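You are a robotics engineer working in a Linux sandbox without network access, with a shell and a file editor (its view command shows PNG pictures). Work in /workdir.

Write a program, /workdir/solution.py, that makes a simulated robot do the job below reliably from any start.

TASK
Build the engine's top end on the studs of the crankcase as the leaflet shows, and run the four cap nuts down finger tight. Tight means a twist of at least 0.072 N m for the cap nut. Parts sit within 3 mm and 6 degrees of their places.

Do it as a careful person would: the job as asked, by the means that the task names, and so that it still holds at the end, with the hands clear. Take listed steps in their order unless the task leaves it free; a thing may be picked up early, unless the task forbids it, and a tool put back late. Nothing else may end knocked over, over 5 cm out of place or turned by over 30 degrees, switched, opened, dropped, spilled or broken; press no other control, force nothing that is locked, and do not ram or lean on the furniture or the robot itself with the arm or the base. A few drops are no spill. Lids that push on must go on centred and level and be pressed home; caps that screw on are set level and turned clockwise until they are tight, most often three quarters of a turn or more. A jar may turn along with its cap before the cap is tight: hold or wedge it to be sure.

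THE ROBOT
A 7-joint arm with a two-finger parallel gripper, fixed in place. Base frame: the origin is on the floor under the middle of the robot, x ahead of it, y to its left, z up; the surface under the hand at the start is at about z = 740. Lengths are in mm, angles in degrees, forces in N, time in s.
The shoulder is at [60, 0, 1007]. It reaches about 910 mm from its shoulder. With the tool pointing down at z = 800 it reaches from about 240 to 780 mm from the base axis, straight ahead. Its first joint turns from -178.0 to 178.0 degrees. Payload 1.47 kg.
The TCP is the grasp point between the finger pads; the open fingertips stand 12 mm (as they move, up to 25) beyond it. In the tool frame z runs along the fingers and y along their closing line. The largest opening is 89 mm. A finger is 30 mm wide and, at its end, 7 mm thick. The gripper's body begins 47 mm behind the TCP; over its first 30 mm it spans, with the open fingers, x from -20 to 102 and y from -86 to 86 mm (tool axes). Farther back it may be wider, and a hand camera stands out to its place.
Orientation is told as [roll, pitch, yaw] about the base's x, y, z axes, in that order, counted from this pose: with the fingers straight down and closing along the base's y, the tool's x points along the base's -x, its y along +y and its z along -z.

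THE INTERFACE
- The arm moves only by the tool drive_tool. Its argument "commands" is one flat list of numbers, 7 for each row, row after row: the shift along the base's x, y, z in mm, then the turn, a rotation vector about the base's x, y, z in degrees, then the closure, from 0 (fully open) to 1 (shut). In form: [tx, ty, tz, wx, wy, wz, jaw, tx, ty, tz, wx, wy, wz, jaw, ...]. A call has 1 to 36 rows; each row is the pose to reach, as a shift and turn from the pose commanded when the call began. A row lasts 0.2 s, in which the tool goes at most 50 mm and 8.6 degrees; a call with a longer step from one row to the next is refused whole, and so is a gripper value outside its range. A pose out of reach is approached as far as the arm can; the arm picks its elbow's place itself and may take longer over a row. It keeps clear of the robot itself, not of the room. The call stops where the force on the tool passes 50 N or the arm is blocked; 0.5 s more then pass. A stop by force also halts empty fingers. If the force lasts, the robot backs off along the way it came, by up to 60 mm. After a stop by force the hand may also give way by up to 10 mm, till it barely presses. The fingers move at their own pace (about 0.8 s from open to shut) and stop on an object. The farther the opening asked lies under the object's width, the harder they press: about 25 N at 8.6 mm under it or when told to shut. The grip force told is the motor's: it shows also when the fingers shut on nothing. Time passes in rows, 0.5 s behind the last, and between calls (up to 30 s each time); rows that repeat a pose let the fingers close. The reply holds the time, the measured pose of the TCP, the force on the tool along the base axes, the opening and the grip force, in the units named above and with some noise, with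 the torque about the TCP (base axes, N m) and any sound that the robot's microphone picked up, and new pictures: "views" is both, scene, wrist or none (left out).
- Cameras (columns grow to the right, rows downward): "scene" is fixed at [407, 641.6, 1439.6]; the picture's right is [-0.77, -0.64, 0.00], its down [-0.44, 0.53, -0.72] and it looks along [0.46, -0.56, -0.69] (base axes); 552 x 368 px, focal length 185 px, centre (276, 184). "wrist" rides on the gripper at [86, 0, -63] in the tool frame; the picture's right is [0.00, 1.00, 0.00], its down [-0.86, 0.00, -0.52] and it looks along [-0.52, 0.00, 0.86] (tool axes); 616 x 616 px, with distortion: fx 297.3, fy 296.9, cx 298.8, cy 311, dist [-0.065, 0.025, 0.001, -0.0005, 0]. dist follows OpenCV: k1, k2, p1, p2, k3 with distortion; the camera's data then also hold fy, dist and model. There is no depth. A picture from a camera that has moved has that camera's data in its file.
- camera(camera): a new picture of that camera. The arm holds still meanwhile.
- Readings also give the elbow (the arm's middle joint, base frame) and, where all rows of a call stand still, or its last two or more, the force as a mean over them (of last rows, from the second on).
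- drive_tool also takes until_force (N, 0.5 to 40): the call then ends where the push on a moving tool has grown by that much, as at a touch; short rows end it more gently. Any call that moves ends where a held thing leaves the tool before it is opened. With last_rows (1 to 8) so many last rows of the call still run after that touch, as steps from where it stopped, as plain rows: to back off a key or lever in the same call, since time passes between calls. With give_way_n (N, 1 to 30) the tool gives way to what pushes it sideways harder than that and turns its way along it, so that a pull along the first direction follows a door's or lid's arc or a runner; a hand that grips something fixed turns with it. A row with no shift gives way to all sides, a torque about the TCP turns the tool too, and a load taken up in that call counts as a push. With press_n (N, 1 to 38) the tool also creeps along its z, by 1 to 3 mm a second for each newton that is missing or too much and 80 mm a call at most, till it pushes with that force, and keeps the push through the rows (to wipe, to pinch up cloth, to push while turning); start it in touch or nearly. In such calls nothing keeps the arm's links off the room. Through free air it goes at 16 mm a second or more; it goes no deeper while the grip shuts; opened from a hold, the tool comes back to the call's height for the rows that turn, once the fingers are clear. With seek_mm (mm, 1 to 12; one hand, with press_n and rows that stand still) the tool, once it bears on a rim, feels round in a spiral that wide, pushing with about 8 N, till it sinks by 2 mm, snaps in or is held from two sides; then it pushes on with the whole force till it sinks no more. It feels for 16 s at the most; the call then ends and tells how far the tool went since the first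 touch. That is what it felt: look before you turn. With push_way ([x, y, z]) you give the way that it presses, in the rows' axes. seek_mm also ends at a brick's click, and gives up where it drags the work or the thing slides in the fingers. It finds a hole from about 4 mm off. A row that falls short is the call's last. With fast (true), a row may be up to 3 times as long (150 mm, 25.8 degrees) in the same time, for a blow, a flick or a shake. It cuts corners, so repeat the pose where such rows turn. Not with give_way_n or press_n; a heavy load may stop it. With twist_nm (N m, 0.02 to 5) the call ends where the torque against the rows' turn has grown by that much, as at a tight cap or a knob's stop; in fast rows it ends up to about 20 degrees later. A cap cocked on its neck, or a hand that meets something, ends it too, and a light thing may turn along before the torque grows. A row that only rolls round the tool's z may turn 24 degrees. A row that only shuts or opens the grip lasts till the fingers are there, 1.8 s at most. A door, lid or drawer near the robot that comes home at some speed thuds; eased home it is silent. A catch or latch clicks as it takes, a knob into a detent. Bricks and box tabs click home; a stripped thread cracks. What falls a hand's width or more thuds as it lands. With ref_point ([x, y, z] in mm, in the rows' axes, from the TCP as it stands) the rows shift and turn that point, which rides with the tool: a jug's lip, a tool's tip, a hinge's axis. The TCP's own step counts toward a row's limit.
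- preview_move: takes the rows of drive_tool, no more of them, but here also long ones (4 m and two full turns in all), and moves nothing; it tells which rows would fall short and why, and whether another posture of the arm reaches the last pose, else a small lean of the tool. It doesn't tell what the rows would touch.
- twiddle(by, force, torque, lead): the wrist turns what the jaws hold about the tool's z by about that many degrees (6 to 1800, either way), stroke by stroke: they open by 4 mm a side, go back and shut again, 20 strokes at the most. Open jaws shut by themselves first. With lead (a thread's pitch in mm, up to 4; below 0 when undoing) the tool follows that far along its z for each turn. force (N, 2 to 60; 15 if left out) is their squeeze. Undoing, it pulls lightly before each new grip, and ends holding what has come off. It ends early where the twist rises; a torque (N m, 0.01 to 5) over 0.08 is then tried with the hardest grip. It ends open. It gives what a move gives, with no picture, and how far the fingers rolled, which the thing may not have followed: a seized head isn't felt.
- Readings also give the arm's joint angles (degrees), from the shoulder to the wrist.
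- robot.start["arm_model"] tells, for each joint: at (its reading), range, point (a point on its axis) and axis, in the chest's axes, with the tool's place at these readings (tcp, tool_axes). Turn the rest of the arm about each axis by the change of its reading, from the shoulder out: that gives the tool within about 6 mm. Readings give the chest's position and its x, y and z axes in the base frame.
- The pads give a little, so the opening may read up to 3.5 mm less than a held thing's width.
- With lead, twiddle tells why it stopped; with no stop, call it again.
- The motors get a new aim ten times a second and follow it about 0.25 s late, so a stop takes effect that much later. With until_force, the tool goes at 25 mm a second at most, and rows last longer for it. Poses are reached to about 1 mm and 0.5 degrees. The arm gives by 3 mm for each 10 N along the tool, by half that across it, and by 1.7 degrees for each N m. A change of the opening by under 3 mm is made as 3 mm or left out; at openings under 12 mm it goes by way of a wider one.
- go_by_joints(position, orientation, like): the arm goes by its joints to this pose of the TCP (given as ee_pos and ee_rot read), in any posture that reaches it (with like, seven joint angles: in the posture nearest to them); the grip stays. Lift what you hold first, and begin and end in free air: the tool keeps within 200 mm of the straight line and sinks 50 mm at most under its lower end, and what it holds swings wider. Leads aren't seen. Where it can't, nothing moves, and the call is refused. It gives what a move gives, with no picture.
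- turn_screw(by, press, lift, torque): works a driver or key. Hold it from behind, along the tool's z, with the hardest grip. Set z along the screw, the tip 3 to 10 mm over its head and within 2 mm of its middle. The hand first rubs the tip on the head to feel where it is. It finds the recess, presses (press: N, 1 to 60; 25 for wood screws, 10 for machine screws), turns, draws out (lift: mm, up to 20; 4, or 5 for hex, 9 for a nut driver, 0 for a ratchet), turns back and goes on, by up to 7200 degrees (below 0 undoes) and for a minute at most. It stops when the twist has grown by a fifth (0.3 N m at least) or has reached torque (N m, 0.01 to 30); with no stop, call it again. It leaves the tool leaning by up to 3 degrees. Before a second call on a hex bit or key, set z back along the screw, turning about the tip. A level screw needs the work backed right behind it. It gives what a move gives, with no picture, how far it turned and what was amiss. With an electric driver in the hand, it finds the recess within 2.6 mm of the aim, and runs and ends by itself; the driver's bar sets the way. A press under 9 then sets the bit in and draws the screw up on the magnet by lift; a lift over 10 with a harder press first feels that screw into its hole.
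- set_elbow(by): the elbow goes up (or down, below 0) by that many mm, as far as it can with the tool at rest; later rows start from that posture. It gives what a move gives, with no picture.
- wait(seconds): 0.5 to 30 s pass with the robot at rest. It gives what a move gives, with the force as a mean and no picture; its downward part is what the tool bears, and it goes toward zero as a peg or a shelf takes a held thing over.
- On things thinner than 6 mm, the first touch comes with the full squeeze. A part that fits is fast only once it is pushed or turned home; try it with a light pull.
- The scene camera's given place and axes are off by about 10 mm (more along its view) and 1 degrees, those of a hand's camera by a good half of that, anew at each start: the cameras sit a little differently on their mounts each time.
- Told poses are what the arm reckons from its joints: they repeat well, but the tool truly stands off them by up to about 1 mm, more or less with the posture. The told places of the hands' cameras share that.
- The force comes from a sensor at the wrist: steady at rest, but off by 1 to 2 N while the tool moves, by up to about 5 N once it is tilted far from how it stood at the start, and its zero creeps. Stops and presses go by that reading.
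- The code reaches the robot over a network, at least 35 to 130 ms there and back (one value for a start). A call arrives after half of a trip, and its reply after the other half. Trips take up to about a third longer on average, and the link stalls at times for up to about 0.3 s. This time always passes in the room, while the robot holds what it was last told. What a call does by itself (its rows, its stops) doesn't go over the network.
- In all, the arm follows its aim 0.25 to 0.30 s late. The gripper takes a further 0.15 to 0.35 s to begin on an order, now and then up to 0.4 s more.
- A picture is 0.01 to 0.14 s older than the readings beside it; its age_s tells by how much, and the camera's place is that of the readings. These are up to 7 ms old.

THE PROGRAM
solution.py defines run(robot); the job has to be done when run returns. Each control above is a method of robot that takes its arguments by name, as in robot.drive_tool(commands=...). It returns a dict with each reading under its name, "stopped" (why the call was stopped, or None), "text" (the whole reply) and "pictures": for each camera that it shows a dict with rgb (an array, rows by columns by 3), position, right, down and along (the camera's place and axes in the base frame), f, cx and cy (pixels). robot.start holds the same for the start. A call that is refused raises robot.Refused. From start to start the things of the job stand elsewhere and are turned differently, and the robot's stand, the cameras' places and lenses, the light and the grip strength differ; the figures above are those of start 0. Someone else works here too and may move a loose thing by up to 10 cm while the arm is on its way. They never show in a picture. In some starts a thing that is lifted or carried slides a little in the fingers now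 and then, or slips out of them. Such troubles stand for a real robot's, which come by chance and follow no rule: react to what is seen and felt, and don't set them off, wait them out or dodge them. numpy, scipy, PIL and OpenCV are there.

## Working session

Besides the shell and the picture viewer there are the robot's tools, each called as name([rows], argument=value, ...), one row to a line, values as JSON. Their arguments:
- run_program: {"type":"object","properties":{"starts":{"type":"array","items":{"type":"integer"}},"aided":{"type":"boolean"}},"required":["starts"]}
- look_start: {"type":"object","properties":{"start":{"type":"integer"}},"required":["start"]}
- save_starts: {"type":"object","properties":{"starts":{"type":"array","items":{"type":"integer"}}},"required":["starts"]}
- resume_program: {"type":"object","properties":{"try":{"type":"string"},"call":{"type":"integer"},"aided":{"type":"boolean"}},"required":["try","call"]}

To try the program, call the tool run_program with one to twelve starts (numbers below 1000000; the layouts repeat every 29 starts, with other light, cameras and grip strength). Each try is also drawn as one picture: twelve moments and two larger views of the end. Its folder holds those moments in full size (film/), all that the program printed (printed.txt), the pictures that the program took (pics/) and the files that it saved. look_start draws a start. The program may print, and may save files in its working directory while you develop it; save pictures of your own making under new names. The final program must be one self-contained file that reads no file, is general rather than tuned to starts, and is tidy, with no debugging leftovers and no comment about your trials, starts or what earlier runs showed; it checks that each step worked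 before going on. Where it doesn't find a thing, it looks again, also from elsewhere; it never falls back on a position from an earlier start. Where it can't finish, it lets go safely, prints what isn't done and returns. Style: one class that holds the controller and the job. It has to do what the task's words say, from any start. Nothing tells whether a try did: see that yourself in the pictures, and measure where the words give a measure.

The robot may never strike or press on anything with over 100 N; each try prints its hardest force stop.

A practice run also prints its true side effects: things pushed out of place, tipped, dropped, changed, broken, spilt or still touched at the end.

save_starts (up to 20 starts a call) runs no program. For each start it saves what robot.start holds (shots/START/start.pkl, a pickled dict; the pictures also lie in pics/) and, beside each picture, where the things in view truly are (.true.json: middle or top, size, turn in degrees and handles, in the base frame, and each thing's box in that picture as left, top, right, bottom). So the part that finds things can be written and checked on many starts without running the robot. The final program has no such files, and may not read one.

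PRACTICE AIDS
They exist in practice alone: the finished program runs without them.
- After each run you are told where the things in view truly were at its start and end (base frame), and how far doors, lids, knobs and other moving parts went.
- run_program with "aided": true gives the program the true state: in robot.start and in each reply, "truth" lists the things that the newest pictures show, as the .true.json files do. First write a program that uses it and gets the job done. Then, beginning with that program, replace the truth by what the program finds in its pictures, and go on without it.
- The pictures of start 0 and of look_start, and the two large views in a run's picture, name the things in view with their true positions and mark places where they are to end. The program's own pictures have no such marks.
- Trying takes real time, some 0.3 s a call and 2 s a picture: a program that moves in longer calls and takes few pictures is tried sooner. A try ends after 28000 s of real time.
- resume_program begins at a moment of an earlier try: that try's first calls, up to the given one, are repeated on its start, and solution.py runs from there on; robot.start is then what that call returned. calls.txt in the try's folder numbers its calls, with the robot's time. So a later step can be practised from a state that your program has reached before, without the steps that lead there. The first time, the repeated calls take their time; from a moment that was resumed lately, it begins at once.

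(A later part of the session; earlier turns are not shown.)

```bash
cd /workdir; cat src/30_camera.py src/40_edges.py src/45_relief.py
```

```text
    # ------------------------------------------------------------------ the hand camera

    def snap(self):
        """A picture from the hand, at rest."""
        picture = self.pause(views="wrist")["pictures"]["wrist"]
        told = np.array([picture["right"], picture["down"], picture["along"]]).T
        told = Rotation.from_matrix(told).as_matrix()
        if self.mount is None:
            self.mount = pose(told.T @ (picture["position"] - self.tool[:3, 3]))
            self.told_axes = self.tool[:3, :3].T @ told
        lens = np.array([[picture["f"], 0, picture["cx"]], [0, picture["fy"], picture["cy"]], [0, 0, 1]])
        return self.develop(self.expose(picture["rgb"], lens=lens, dist=np.array(picture["dist"], float),
                                        told=pose(self.tool[:3, 3], told), tool=self.tool.copy(), width=self.width))

    @staticmethod
    def expose(rgb, **values):
        shades = cv2.GaussianBlur(np.sqrt(np.float32(rgb) + 4), (0, 0), 0.7)
        return Record(grey=cv2.cvtColor(np.ascontiguousarray(rgb), cv2.COLOR_RGB2GRAY),
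                      shades=np.uint16(SHADE_STEPS * shades), **values)

    def develop(self, view):
        """Sets the camera's true pose, and the mask of what the hand doesn't hide."""
        view.eye = view.told @ self.mount
        view.clear = np.ones_like(view.grey)
        weights = np.linspace(0, 1, 6)[:, None, None, None]
        for piece in hand_pieces(view.width)[:9]:
            points = (weights * piece[:, None] + (1 - weights) * piece[None]).reshape(-1, 3)
            local = carry(inverse(view.eye) @ view.tool, points)
            ahead = np.hypot(local[:, 0], local[:, 1]) < 2.2 * local[:, 2]
            if ahead.sum() > 2:
                pixels = self.project(view, carry(view.tool, points[ahead]))
                cv2.fillConvexPoly(view.clear, cv2.convexHull(np.round(pixels).astype(np.int32)), 0)
        view.clear[[0, -1]] = view.clear[:, [0, -1]] = 0
        view.clear = cv2.erode(view.clear, np.ones((5, 5), np.uint8))
        return view

    @staticmethod
    def project(view, points):
        local = carry(inverse(view.eye), points)
        depth = np.maximum(local[..., 2], 0.3 * np.hypot(local[..., 0], local[..., 1]) + 1e-6)
        x, y = local[..., 0] / depth, local[..., 1] / depth
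        k1, k2, p1, p2, k3 = view.dist
        r = x * x + y * y
        gain = 1 + r * (k1 + r * (k2 + r * k3))
        u = x * gain + 2 * p1 * x * y + p2 * (r + 2 * x * x)
        v = y * gain + 2 * p2 * x * y + p1 * (r + 2 * y * y)
        return np.stack([u * view.lens[0, 0] + view.lens[0, 2], v * view.lens[1, 1] + view.lens[1, 2]], -1)

    @staticmethod
    def sight_lines(view, pixels):
        """Directions in the camera's frame, with a depth of one."""
        pixels = np.asarray(pixels, float).reshape(-1, 1, 2)
        plane = cv2.undistortPointsIter(pixels, view.lens, view.dist, None, None, (3, 20, 1e-8))[:, 0]
        return np.c_[plane, np.ones(len(plane))]

    @staticmethod
    def sample(image, pixels, mode=cv2.INTER_LINEAR):
        flat_pixels = np.asarray(pixels, np.float32).reshape(-1, 2)
        count = len(flat_pixels)
        padded = np.resize(flat_pixels, (count // 512 + 1, 512, 2))
        values = cv2.remap(image, padded, None, mode, borderMode=cv2.BORDER_REPLICATE)
        return values.reshape(-1, *image.shape[2:])[:count].reshape(*np.shape(pixels)[:-1], *image.shape[2:])

    @staticmethod
    def lattice(frame, half_x, half_y, step):
        """Points of a level grid round a frame's origin: rows along y, columns along x."""
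        x, y = np.meshgrid(np.arange(-half_x, half_x + step / 2, step), np.arange(-half_y, half_y + step / 2, step))
        return carry(frame, np.stack([x, y, np.zeros_like(x)], -1))

    def shades(self, view, pixels):
        return self.sample(view.shades, pixels) * (self.balance / SHADE_STEPS)

    def balance_colours(self, views):
        """Takes out the cast of the light and the camera, going by the green of the bench."""
        shades = np.vstack([view.shades[::6, ::6].reshape(-1, 3) for view in views]) / SHADE_STEPS
        red, yellow = tint_of(shades).T
        green = shades[(np.abs(yellow - red - 0.38) < 0.16) & (red < 0.15)]
        if len(green) > 300:
            self.balance = BENCH_SHADE / np.median(green, 0)

    def unhidden(self, view, pixels):
        return self.sample(view.clear, pixels, cv2.INTER_NEAREST) > 0

    def rectify(self, view, points):
        """The picture's shades at the points, and where it shows them."""
        pixels = self.project(view, points)
        return self.shades(view, pixels), self.unhidden(view, pixels)

    def calibrate(self, views):
        """Finds how the camera truly sits on the hand from features that the pictures share."""
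        sift, matcher = cv2.SIFT_create(1500, contrastThreshold=0.015, enable_precise_upscale=True), cv2.BFMatcher()
        features = []
        for view in views:
            mask = cv2.erode(view.clear, np.ones((51, 51), np.uint8))
            spots, marks = sift.detectAndCompute(view.grey, mask)
            features.append((self.sight_lines(view, [spot.pt for spot in spots]), marks))
        pairs, lines = [], []
        for i, j in itertools.combinations(range(len(views)), 2):
            for best, second in matcher.knnMatch(features[i][1], features[j][1], k=2):
                if best.distance < 0.7 * second.distance:
                    pairs.append((i, j))
                    lines.append((features[i][0][best.queryIdx], features[j][0][best.trainIdx]))
        pairs, lines = np.array(pairs), unit(lines)
        told, mount = np.array([view.told for view in views]), self.mount

        def misses(change, chosen):
            eyes = (told @ mount @ pose(change[:3], spin(change[3:])))[pairs[chosen]]
            rays = np.einsum("nkij,nkj->nki", eyes[..., :3, :3], lines[chosen])
            base = eyes[:, 1, :3, 3] - eyes[:, 0, :3, 3]
            normals = np.cross(base[:, None], rays)
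            return 300 * np.sum(rays[:, 0] * normals[:, 1], -1) / np.sqrt(np.sum(normals ** 2, (1, 2)) + 1e-6)

        change = np.zeros(6)
        for gate, scale in ((30, 4), (6, 1), (2, 0.4)):
            chosen = np.abs(misses(change, slice(None))) < gate
            change = least_squares(misses, change, args=(chosen,), loss="cauchy", f_scale=scale).x
        self.mount = mount @ pose(change[:3], spin(change[3:]))
        for view in views:
            self.develop(view)
        return np.sum(np.abs(misses(change, slice(None))) < 1)

    def camera_pose(self, eye, side, tilt):
        """The tool pose that puts the camera at `eye`, looking away from `side`, `tilt` off the vertical."""
        rotation = attitude(side, tilt - CAMERA_PITCH)
        return pose(eye - rotation @ self.told_axes @ self.mount[:3, 3], rotation)

    # ------------------------------------------------------------------ fitting outlines to pictures

    def nearest_edges(self, view, points, tangents, reach):
        """For each outline point: the edge's pixel across the outline, its normal and its weight."""
        pixels = self.project(view, points)
        along = unit(self.project(view, points + 0.5 * tangents) - pixels)
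        normals = along[:, ::-1] * (1, -1)
        offsets = np.arange(-reach - 1, reach + 1.1, 0.5)
        probes = pixels[:, None] + offsets[:, None] * normals[:, None]
        profile = sum(self.shades(view, probes + side * along[:, None]) for side in (-1, 0, 1)) / 3
        slope = np.linalg.norm(profile[:, 2:] - profile[:, :-2], axis=-1)
        before, here, after = slope[:, :-2], slope[:, 1:-1], slope[:, 2:]
        peaks = np.where((here >= before) & (here > after), here, 0)
        best = np.argmax(peaks * np.exp(-(offsets[2:-2] / reach) ** 2), 1)
        before, here, after, peak = (a[np.arange(len(best)), best] for a in (before, here, after, peaks))
        found = offsets[2:-2][best] + 0.25 * (after - before) / np.maximum(2 * here - before - after, 1e-6) * (peak > 0)
        visible = self.unhidden(view, probes[:, [0, -1]]).all(1)
        weights = visible * peak ** 2 / (peak ** 2 + 0.15 ** 2)
        return pixels + found[:, None] * normals, normals, weights, visible

    def fit(self, views, outline, slack, reaches):
        """Adjusts values, from zero, until outline(values, view) lies on the pictures' edges.

        `slack` tells how far each value may be off. Returns the values and the
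        share of the visible outline that lies on an edge.
        """
        slack = np.array(slack, float)
        values, share = np.zeros(len(slack)), 0.0
        for reach in reaches:
            rows, misses, weights, shown = [], [], [], 0
            for view in views:
                points, tangents = outline(values, view)
                targets, normals, weight, visible = self.nearest_edges(view, points, tangents, reach)
                pixels = self.project(view, points)
                rows.append(np.stack([np.sum((self.project(view, outline(values + step, view)[0]) - pixels) * normals, 1)
                                      for step in 0.01 * np.diag(slack)], 1) / 0.01)
                misses.append(np.sum((targets - pixels) * normals, 1))
                weights.append(weight)
                shown += visible.sum()
            rows, misses, weights = np.vstack(rows), np.concatenate(misses), np.concatenate(weights)
            change = np.zeros(len(values))
            for scale in np.array([1, 0.6, 0.4, 0.25, 0.25, 0.25]) * reach:
                trust = weights / (1 + ((misses - rows @ change) / scale) ** 2) ** 2
                normal = rows.T @ (rows * trust[:, None]) + np.eye(len(values))
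                change = np.linalg.solve(normal, rows.T @ (trust * misses) - values / slack)
            values = values + change * slack
            share = np.sum(weights * (np.abs(misses - rows @ change) < 1)) / max(shown, 20)
        return values, share

    @staticmethod
    def lines_of(part, eye):
        """Points and tangents of the lines that a part shows to an eye, all in the part's frame."""
        if part.profile is None:
            return part.lines
        lines = [part.lines]
        for (z0, r0), (z1, r1) in zip(part.profile, part.profile[1:]):
            if z1 > z0:
                count = int((z1 - z0) / 1.2) + 1
                parts = (np.arange(count) + 0.5) / count
                z, radius, slope = z0 + parts * (z1 - z0), r0 + parts * (r1 - r0), (r1 - r0) / (z1 - z0)
                cosine = (radius + slope * (eye[2] - z)) / np.hypot(eye[0], eye[1])
                z, radius, cosine = (a[np.abs(cosine) < 1] for a in (z, radius, cosine))
                for side in (-1, 1):
                    angle = np.arctan2(eye[1], eye[0]) + side * np.arccos(cosine)
                    points = np.c_[radius * np.cos(angle), radius * np.sin(angle), z]
                    normals = np.c_[np.cos(angle), np.sin(angle), np.full(len(z), -slope)]
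                    lines.append(np.c_[points, unit(np.cross(normals, eye - points))])
        lines = np.vstack(lines)
        probes = lines[:, None, :3] + np.arange(1.0, 30, 1.5)[:, None] * unit(eye - lines[:, :3])[:, None]
        inside = np.hypot(probes[..., 0], probes[..., 1]) + 0.1 < np.interp(probes[..., 2], *part.profile.T, 0, 0)
        return lines[~inside.any(1)]

    def fit_part(self, views, part, guess, slack, reaches=(8, 5, 3, 2, 2), axes=None):
        """The part's pose near a guess, and the share of its outline that the pictures bear out.

        `slack` holds three shifts and three turns along `axes`, the base's if none are given.
        """
        axes = np.eye(3) if axes is None else axes[:3, :3]
        lines = {id(view): self.lines_of(part, carry(inverse(guess), view.eye[:3, 3])) for view in views}

        def placed(values):
            return pose(guess[:3, 3] + axes @ values[:3], spin(axes @ values[3:]) @ guess[:3, :3])

        def outline(values, view):
            frame, own = placed(values), lines[id(view)]
            return carry(frame, own[:, :3]), own[:, 3:] @ frame[:3, :3].T

        values, share = self.fit(views, outline, slack, reaches)
        return placed(values), share

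    # ------------------------------------------------------------------ the relief of the bench

    def cells(self, points):
        """Column and row in the relief, which has a cell for each square millimetre."""
        return carry(self.to_cells, points)[..., :2]

    def lookup(self, relief, points):
        cells = np.clip(np.round(self.cells(points)).astype(int), 0, 2 * AREA)
        return relief[cells[..., 1], cells[..., 0]]

    def headroom(self, relief, frame, points):
        """The least height over the relief of points that are given in a frame."""
        frame = np.float32(self.to_cells @ frame)
        column, row, z = frame[:3, :3] @ points.T + frame[:3, 3:]
        cells = cv2.remap(relief, column[None], row[None], cv2.INTER_NEAREST, borderMode=cv2.BORDER_REPLICATE)
        return float((z - cells[0]).min())

    def relief(self, without=()):
        """The height of whatever stands at each place."""
        heights = self.ground.copy()
        for thing in self.things:
            if thing in without:
                continue
            for solid in thing.part.solids:
                clouds = [carry(thing.pose, cloud) for cloud in solid]
                outlines = [cv2.convexHull(np.round(16 * self.cells(cloud)).astype(np.int32)) for cloud in clouds]
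                left, low, width, height = np.array(cv2.boundingRect(outlines[0])) // 16 + (0, 0, 2, 2)
                patch = heights[max(low, 0):max(low + height, 0), max(left, 0):max(left + width, 0)]
                if patch.size:
                    outlines = [outline - 16 * np.int32([max(left, 0), max(low, 0)]) for outline in outlines]
                    top = cv2.fillPoly(np.zeros_like(patch), outlines, clouds[0][:, 2].max(), shift=4)
                    np.maximum(patch, top, out=patch)
        return heights

    def in_sight(self, relief, eye, points):
        """Whether nothing in the relief stands between the eye and each point."""
        rays = points[..., None, :] + np.arange(12, 200, 8.0)[:, None] * unit(eye - points)[..., None, :]
        return np.all(self.lookup(relief, rays) < rays[..., 2], -1)

    def chart_clutter(self, views):
        """Enters all that is neither bare bench nor a known thing: the leaflets, far off, and low clutter."""
        grid = self.lattice(self.area, *AREA, 4)
        bare = np.zeros(grid.shape[:2], np.uint8)
        for view in views:
            shades, seen = self.rectify(view, grid)
            tint = tint_of(shades)
            bare += seen & (tint[..., 0] < 0.5 * tint[..., 1] - 0.13)
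        bare = cv2.morphologyEx((bare > 1).astype(np.uint8), cv2.MORPH_OPEN, disc(1))
        wide = cv2.morphologyEx(bare, cv2.MORPH_OPEN, disc(3))
        top = cv2.fillConvexPoly(np.zeros_like(bare), cv2.convexHull(cv2.findNonZero(wide)), 1)
        self.ground[:] = self.bench
        known = cv2.dilate((self.lookup(self.relief(), grid) > self.bench).astype(np.uint8), disc(3))
        clutter = cv2.morphologyEx(top * (1 - bare) * (1 - known), cv2.MORPH_OPEN, disc(2))
        far = cv2.morphologyEx((1 - bare) * (1 - known), cv2.MORPH_OPEN, disc(8))
        far[:(AREA[1] + 150) // 4] = 0
        slope = np.cumsum(np.maximum.accumulate(far, 0), 0) * 4 / np.tan(np.radians(LEAFLET_LEAN))
        heights = np.maximum(22.0 * clutter, np.minimum(slope, LEAFLET_HEIGHT))
        self.ground[:] = self.bench + cv2.resize(heights, self.ground.shape[::-1], interpolation=cv2.INTER_NEAREST)
        self.bench_top = cv2.resize(top, self.ground.shape[::-1], interpolation=cv2.INTER_NEAREST)

    def chart(self, without=()):
        """The relief, widened by each of the margins."""
        layers = [self.relief(without)]
        for growth in np.diff(MARGINS, prepend=0):
            layers.append(cv2.dilate(layers[-1], disc(growth)))
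        return layers[1:]

    def close_chart(self, without):
        """A chart for tight places: its first layer has no margin."""
        return [self.relief(without)] + self.chart(without)

    def leeway(self, chart, tool, width, level, joints=None, load=None):
        """How far the hand could sink before it comes too near to anything; wider margins at a higher level."""
        fingers, body = hand_points(round(width))
        groups = [(tool, fingers, level, 0.5), (tool, body, level + 1, MARGINS[level + 1])]
        if load is not None:
            groups.append((tool, np.float32(load), level + 1, 0.0))
        if joints is not None:
            _, points, axes = self.forward(joints)
            hub = carry(tool, [(0, 0, z) for z in (-175, -210, -245, -280)])
            balls = np.vstack([hub, (hub[1] + points[5]) / 2, points[5] - FOREARM @ axes[4:6]])
            groups.append((pose(), np.float32(balls[:, None] + 42 * BOWL).reshape(-1, 3), max(level + 1, 2), 6.0))
        return min(self.headroom(chart[layer], frame, points) - under for frame, points, layer, under in groups)

    def drum_gap(self, points):
        """How near points come to the crankcase's round ends, which overhang its plate."""
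        x, y, z = carry(inverse(self.engine), points).T
        return min(np.maximum(np.hypot(y, z - DRUM_AXIS) - radius, np.maximum(left - x, x - right)).min()
                   for left, right, radius in DRUM_SIZES)

    def case_gap(self, tool, width, fineness=3):
        """How near the hand comes to any part of the crankcase; below zero, how deep it is in it."""
        points = carry(tool, np.vstack(hand_points(round(width), fineness)))
        x, y, z = (carry(inverse(self.engine), points) + DECK * UP).T
        gaps = [np.max([left - x, x - right, np.abs(y) - half, z - top], 0) for left, right, half, top in CASE_BLOCKS]
        gaps += [np.maximum(np.hypot(x - a, y - b) - radius, z - top) for a, b, radius, top in CASE_POSTS]
        return min(np.min(gaps), self.drum_gap(points))
```

```bash
cd /workdir; cat src/50_finding.py
```

```text
    # ------------------------------------------------------------------ finding things

    def showing(self, views, point, relief, most=4):
        """The views that show a point best."""
        over = np.r_[point[:2], max(point[2] + 8, self.lookup(relief, point))]
        good = [view for view in views if self.rectify(view, point[None])[1][0]
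                and self.in_sight(relief, view.eye[:3, 3], over)]
        return sorted(good, key=lambda view: np.linalg.norm(view.eye[:3, 3] - point))[:most]

    def zone_grid(self, zone, level, step):
        return self.lattice(shifted(zone.frame, level * UP), *zone.half, step)

    def blend_views(self, views, grid, relief, measure):
        """The mean of a measure of the views' shades over a grid; the steeper a view, the more it counts."""
        total, count, coarse = 0, 1e-3, grid[::4, ::4]
        for view in views:
            shades, seen = self.rectify(view, grid)
            eye = view.eye[:3, 3]
            weight = unit(eye - coarse)[..., 2] ** 6 * (0.02 + self.in_sight(relief, eye, coarse))
            weight = cv2.resize(weight, seen.shape[::-1]) * cv2.erode(seen.astype(np.uint8), disc(3))
            total, count = total + weight * measure(shades), count + weight
        return total / count

    def spot_flat(self, views, zone, relief, part):
        """Looks for the lines of a part's top face among the edges seen at that height."""
        def directions(image):
            doubled = np.sum((cv2.Sobel(image, -1, 1, 0) + 1j * cv2.Sobel(image, -1, 0, 1)) ** 2, -1)
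            return doubled / (np.abs(doubled) + 8)

        grid = self.zone_grid(zone, part.height + (RACK.height if part.tint else 0), 2)
        field = self.blend_views(views, grid, relief, directions)
        field = cv2.GaussianBlur(field.real, (0, 0), 0.7) + 1j * cv2.GaussianBlur(field.imag, (0, 0), 0.7)
        size = [fft.next_fast_len(length + 80) for length in field.shape]
        spectrum = fft.fft2(field.astype(np.complex64), size)
        points, tangents = part.lines[:, 0] + 1j * part.lines[:, 1], part.lines[:, 3] + 1j * part.lines[:, 4]
        best, yaws = np.zeros(field.shape), np.zeros(field.shape)
        for yaw in np.arange(0, 360, 240 / np.abs(points).max()):
            turn = np.exp(1j * np.radians(yaw))
            pattern, cells = np.zeros(size, np.complex64), np.round(points * turn / 2)
            np.add.at(pattern, (cells.imag.astype(int), cells.real.astype(int)), -(tangents * turn) ** 2 / len(points))
            score = fft.ifft2(spectrum * fft.fft2(pattern).conj()).real[:len(field), :field.shape[1]]
            yaws[score > best] = yaw
            best = np.maximum(best, score)
        return [(best[top], pose(grid[top], zone.frame[:3, :3]) @ flat(0, 0, 0, yaws[top]))
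                for top in peaks(best, 8, 0.08)[:5]]

    def spot_patches(self, views, zone, relief, part):
        """Looks for small patches of a part's metal; the guesses have it on its side."""
        guesses, grids = [], [self.zone_grid(zone, level, 2) for level in ((7, 19) if part is NUT else (5, 15))]
        if part is NUT and self.built:
            grids.append(grids[0] + (self.lookup(relief, grids[0]) - self.bench)[..., None] * UP)
        for grid in grids:
            metal = self.blend_views(views, grid, relief, METALS[part]) * self.open_to(part, relief, grid)
            score = cv2.GaussianBlur(metal, (0, 0), 1.5) - 2 * cv2.GaussianBlur(metal, (0, 0), 7)
            guesses += [(score[top], pose(grid[top], ON_ITS_SIDE) @ pose(-part.height / 2 * UP))
                        for top in peaks(score, 5, 0.1)]
        return guesses

    def open_to(self, part, relief, points):
        """Where metal that is seen may be the part's: many of the known things are as grey as a dowel."""
        return (part is NUT) | (self.lookup(relief, points) < points[..., 2] - 1.3)

    def spot_bores(self, views, zone, relief, part):
        """Looks for a bright rim round a dark bore, a dowel's height over whatever can bear it."""
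        def rims(shades):
            light = light_of(shades)
            around = np.sort([np.roll(light, step, (0, 1)) for step in np.int32(ring(0, 0, 4.2)[::2, :2].round())], 0)
            return np.clip(around[1] - cv2.blur(light, (3, 3)), 0, 0.6)

        guesses = []
        for level in (0, 8, 12.5):
            grid = self.zone_grid(zone, level + part.height, 1)
            bears = np.abs(self.lookup(relief, grid) - self.bench - level) < 3
            score = self.blend_views(views, grid, relief, rims) * cv2.dilate(bears.astype(np.uint8), disc(2))
            guesses += [(score[top], pose(grid[top] - part.height * UP)) for top in peaks(score, 6, 0.06)]
        return guesses

    def spot_bands(self, views, zone, relief, part):
        """Looks for the camshaft's four bright bands and its black sprocket."""
        spots = [[(x, y, 0) for x in part.profile[:, 0].reshape(-1, 2).mean(1)] for y in (-5, 0, 5)]
        guesses = []
        for level in (23, 33):
            grid = self.zone_grid(zone, level, 1.5)
            light = cv2.blur(self.blend_views(views, grid, relief, light_of), (2, 2))
            best, yaws = np.zeros(light.shape), np.zeros(light.shape)
            for yaw in range(0, 360, 6):
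                steps = np.int32(np.round(carry(flat(0, 0, 0, yaw), spots) / 1.5))
                score = self.banding(np.mean([[np.roll(light, -step[1::-1], (0, 1)) for step in row]
                                              for row in steps], 0))
                yaws[score > best] = yaw
                best = np.maximum(best, score)
            best *= self.lookup(relief, grid) < self.bench + 20
            guesses += [(best[top], pose(grid[top] - 8 * UP, zone.frame[:3, :3] @ spin((0, 0, yaws[top])) @ ON_ITS_SIDE))
                        for top in peaks(best, 8, 0.05)]
        return guesses

    @staticmethod
    def banding(levels):
        """How much the camshaft's bands stand out, from the light on each of its nine sections."""
        bands, gaps = levels[2::2], levels[1::2]
        steps = np.minimum(bands - gaps, np.concatenate([bands[:-1] - gaps[1:], bands[-1:] - gaps[-1:]]))
        return np.minimum(0.5 * (bands.min(0) - levels[0]), steps.min(0) + steps.mean(0))

    def light(self, view, points):
        return light_of(self.rectify(view, points)[0])

    def contrast(self, views, part, frame):
        """How clearly a dowel's bore or the camshaft's bands show."""
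        def light(view, points):
            return self.light(view, carry(frame, points))

        results = []
        for view in views:
            eye = carry(inverse(frame), view.eye[:3, 3])
            if part is DOWEL:
                rim, bore = (light(view, ring(0, 0, radius, DOWEL.height * (eye[2] > 0))[:, :3]) for radius in (4.2, 1))
                results.append(0.5 * (np.percentile(rim, 25) - bore.mean()))
            else:
                z, radius = part.profile.reshape(-1, 2, 2).mean(1).T
                levels = np.array([light(view, np.c_[np.outer(radius, bearing(heading(eye) + turn)[:2]), z])
                                   for turn in range(-50, 51, 20)])
                results.append(self.banding(np.r_[np.sort(levels[:, 0])[1], levels[:, 1:].mean(0)]))
        return np.percentile(results, 70)

    def sheen(self, views, frame):
        """How much a bright streak along a dowel stands out from both its flanks."""
        streaks = []
        for view in views:
            side = heading(carry(inverse(frame), view.eye[:3, 3]))
            skin = [[5 * bearing(side + turn) + z * UP for z in range(4, 13, 2)] for turn in range(-75, 76, 15)]
            light = np.median(self.light(view, carry(frame, skin)), 1)
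            streaks.append(np.max(light - np.maximum(np.minimum.accumulate(light), np.minimum.accumulate(light[::-1])[::-1])))
        return np.mean(streaks)

    def gasket_tint(self, views, frame):
        """The colour of a gasket's two long sides."""
        spots = carry(frame, [(x, y, 0) for x in range(-14, 15, 4) for y in (-33, 33)])
        samples = [tint_of(shades)[seen] for shades, seen in (self.rectify(view, spots) for view in views)]
        return np.median(np.vstack(samples + [np.zeros((1, 2))]), 0)

    def lined(self, views, part, frame):
        """Whether a gasket's colour shows round its rim; the grey one is darker than the metal under it."""
        spots = carry(frame, RIM_BAND)
        shades = np.vstack([shades[seen] for shades, seen in (self.rectify(view, spots) for view in views)])
        alike = np.linalg.norm(tint_of(shades) - part.tint, axis=1) < 0.2
        return np.sum(alike & ((light_of(shades) < 4.5) | (part is not FIRE_GASKET))) > 0.4 * len(shades)

    def weigh(self, views, part, guess, relief):
        """A thing fitted near a guess; its score tells how well the pictures bear it out."""
        if part is NUT:
            return self.weigh_patch(views, part, guess, relief)
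        if part is DOWEL and lying(guess):
            thing = self.weigh_patch(views, part, guess, relief)
            thing.pose = self.fit_part(views, part, thing.pose, (1.5, 1.5, 1, 3, 3, 8), (3, 2, 2))[0]
            thing.score *= min(self.sheen(views, thing.pose) / 0.42, 1)
            return thing
        if part is DOWEL:
            frame, score = self.fit_part(views, part, guess, (2, 2, 0.7, 2, 2, 2), (3, 2, 2))
        elif part is CAMSHAFT:
            frame, score = self.fit_camshaft(views, guess, (3, 3, 4, 8, 8, 4))
        else:
            frame, score = self.fit_part(views, part, guess, (3, 3, 1.5, 1, 1, 4))
        if part.tint and np.linalg.norm(self.gasket_tint(views, frame) - part.tint) > 0.25:
            score = 0.0
        if part.profile is not None:
            score *= np.clip(self.contrast(views, part, frame) / 0.25, 0, 1)
        return Record(part=part, pose=frame, score=score, relaid=0)

    def fit_camshaft(self, views, guess, slack):
        """The camshaft's bands look alike from both ends; its black sprocket tells which way round it lies."""
        def sprocket_shade(frame):
            samples = (self.rectify(view, carry(frame, SPROCKET))[0].max(-1) for view in views)
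            return np.prod([np.percentile(shades, 35) for shades in samples])

        frame, share = self.fit_part(views, CAMSHAFT, guess, slack)
        if sprocket_shade(frame @ END_FOR_END) < sprocket_shade(frame):
            return self.fit_part(views, CAMSHAFT, frame @ END_FOR_END, slack)
        return frame, share

    def weigh_patch(self, views, part, guess, relief):
        """Tries the ways a small part can rest round the guess's middle against its metal in the pictures."""
        middle = self.middle(part, guess)
        overlap = self.metal_overlap(views, part, middle, relief)
        supports = self.lookup(relief, middle + ring(0, 0, 4)[:, :3])

        def placed(tilt, values):
            return pose(middle + values[:3], spin((0, 0, 8 * values[3])) @ spin((0, tilt, 0))) @ pose(-part.height / 2 * UP)

        def tried(tilt, values, steps):
            def rate(trial):
                frame = placed(tilt, trial)
                aloft = np.abs(carry(frame, bulk(part))[:, 2].min() - supports).min()
                return overlap(frame) - 0.012 * (2.5 if tilt == NUT_LEANING else aloft)

            return *climb(rate, values, np.eye(4)[:4 if tilt % 180 else 3], steps), tilt

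        def turned(tilt):
            return max((tried(tilt, centred + (0, 0, 0, yaw / 8), (1,)) for yaw in range(0, 360, 45)), key=first)[1]

        uneven = np.ptp(self.lookup(relief, middle + ring(0, 0, 10)[:, :3])) > 3
        tilts = (NUT_LYING, 0, 180) + (NUT_LEANING,) * bool(uneven) if part is NUT else (90,)
        centred = tried(0, np.zeros(4), (3, 1.5))[1]
        starts = [(tilt, turned(tilt) if tilt % 180 else centred) for tilt in tilts]
        if part is NUT and np.linalg.norm(carry(inverse(self.engine), middle)[:2] - STUDS, axis=1).min() < 5:
            starts = [(0, centred + (0, 0, lift, 0)) for lift in (0, 3, 6)]
        score, values, tilt = max((tried(*start, (1, 0.5, 0.5, 0.25)) for start in starts), key=first)
        return Record(part=part, pose=placed(tilt, values), score=score, relaid=0)

    def metal_overlap(self, views, part, middle, relief):
        """A function that tells how well a part at a pose covers the metal that is seen at it and close round it."""
        cloud = bulk(part)
        pieces = [cloud[cloud[:, 2] < 2], cloud[np.hypot(cloud[:, 0], cloud[:, 1]) < 7]]
        patches = []
        for view in views:
            centre = self.project(view, middle)
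            step = view.lens[0, 0] / carry(inverse(view.eye), middle)[2] / 2
            pixels = centre + step * np.moveaxis(np.mgrid[-36:37, -36:37][::-1], 0, -1)
            rays = self.sight_lines(view, pixels).reshape(*pixels.shape[:2], 3) @ view.eye[:3, :3].T
            points = view.eye[:3, 3] + rays * (middle[2] - view.eye[2, 3]) / rays[..., 2:]
            metal = METALS[part](self.shades(view, pixels)) * self.open_to(part, relief, points)
            seen = self.unhidden(view, pixels) & (part is NUT or self.in_sight(relief, view.eye[:3, 3], points))
            patches.append((view, centre, step, metal, seen))

        def overlap(frame):
            shared, either = 0, 1e-6
            for view, centre, step, metal, seen in patches:
                shape = np.zeros(metal.shape, np.uint8)
                for piece in pieces:
                    pixels = (self.project(view, carry(frame, piece)) - centre) / step + 36
                    cv2.fillConvexPoly(shape, cv2.convexHull(np.int32(16 * pixels + 0.5)), 255, cv2.LINE_AA, 4)
                near = seen * np.minimum(cv2.blur(shape, (29, 29)) / 40, 1)
                shared += np.sum(near * np.minimum(shape / 255, metal))
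                either += np.sum(near * np.maximum(shape / 255, metal))
            return shared / either

        return overlap

    def find_fitted(self, views, part, seat):
        """The score and pose of a part that is on its seat or has stuck over it."""
        entry = self.entry_height(part, seat)
        if part is NUT:
            nut = self.weigh_patch(views, part, seat, np.full_like(self.ground, seat[2, 3]))
            return nut.score, nut.pose
        if part is DOWEL:
            frames = [shifted(seat, lift * UP) for lift in range(-2, 12)]
            return max(((self.rim_glint(views, frame), frame) for frame in frames), key=first)
        slack = (2, 2, 4, 5, 5, 3)
        if part is CAMSHAFT:
            fits = [self.fit_camshaft(views, shifted(seat, lift * UP), slack) for lift in (0, 6, 12)]
        else:
            fits = [self.fit_part(views, part, shifted(seat, lift * UP), slack) for lift in np.arange(0, entry, 7)]
        return max(((share * (not part.tint or self.lined(views, part, frame)), frame) for frame, share in fits), key=first)

    def rim_glint(self, views, frame):
        """How clearly the bright rim of a dowel shows round a stud."""
        results = []
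        for view in views:
            side = heading(carry(inverse(frame), view.eye[:3, 3]))
            arc = np.array([bearing(side + turn) for turn in range(-100, 101, 20)])
            rim, wall, stud = (self.light(view, carry(frame, radius * arc + (DOWEL.height + z) * UP))
                               for radius, z in ((4.3, -1), (5, -4.5), (3, 2.5)))
            results.append(5 * np.clip(rim - np.maximum(wall, stud), -0.1, 0.3).mean())
        return np.mean(results)

    def detect(self, views, part, zone, count=1, anew=None):
        """Up to `count` things of a kind in a zone, besides the known ones; one of those may be sought anew."""
        relief, found = self.relief([anew]), []
        spotters = {NUT: [self.spot_patches], DOWEL: [self.spot_bores, self.spot_patches], CAMSHAFT: [self.spot_bands]}
        guesses = [sorted(spot(views, zone, relief, part), key=first, reverse=True)[:14]
                   for spot in spotters.get(part, [self.spot_flat])]
        for promise, guess in itertools.chain(*guesses):
            near = self.showing(views, self.middle(part, guess), relief)
            if len(near) > (part.profile is not None) and np.linalg.norm((guess[:3, 3] - self.shoulder)[:2]) < FARTHEST:
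                thing = self.weigh(near, part, guess, relief)
                thing.score -= 0.15 * (len(near) == 1)
                doubts = sum(np.linalg.norm(place - self.middle(part, thing.pose)) < 10 for place in self.doubtful)
                doubts += 0.7 * (part is DOWEL and lying(guess))
                found.append((thing.score + promise / 2 - 0.3 * doubts, thing))
        chosen = []
        for _, thing in sorted(found, key=first, reverse=True):
            others = [self.middle(part, other.pose) for other in chosen + self.things
                      if other.part is part and other is not anew]
            apart = all(np.linalg.norm((self.middle(part, thing.pose) - other)[:2]) > 11 for other in others)
            if apart and thing.score > part.least:
                chosen.append(thing)
        return chosen[:count]

    @staticmethod
    def middle(part, frame):
        return carry(frame, (0, 0, 0 if part.profile is None else part.profile[[0, -1], 0].mean()))
```

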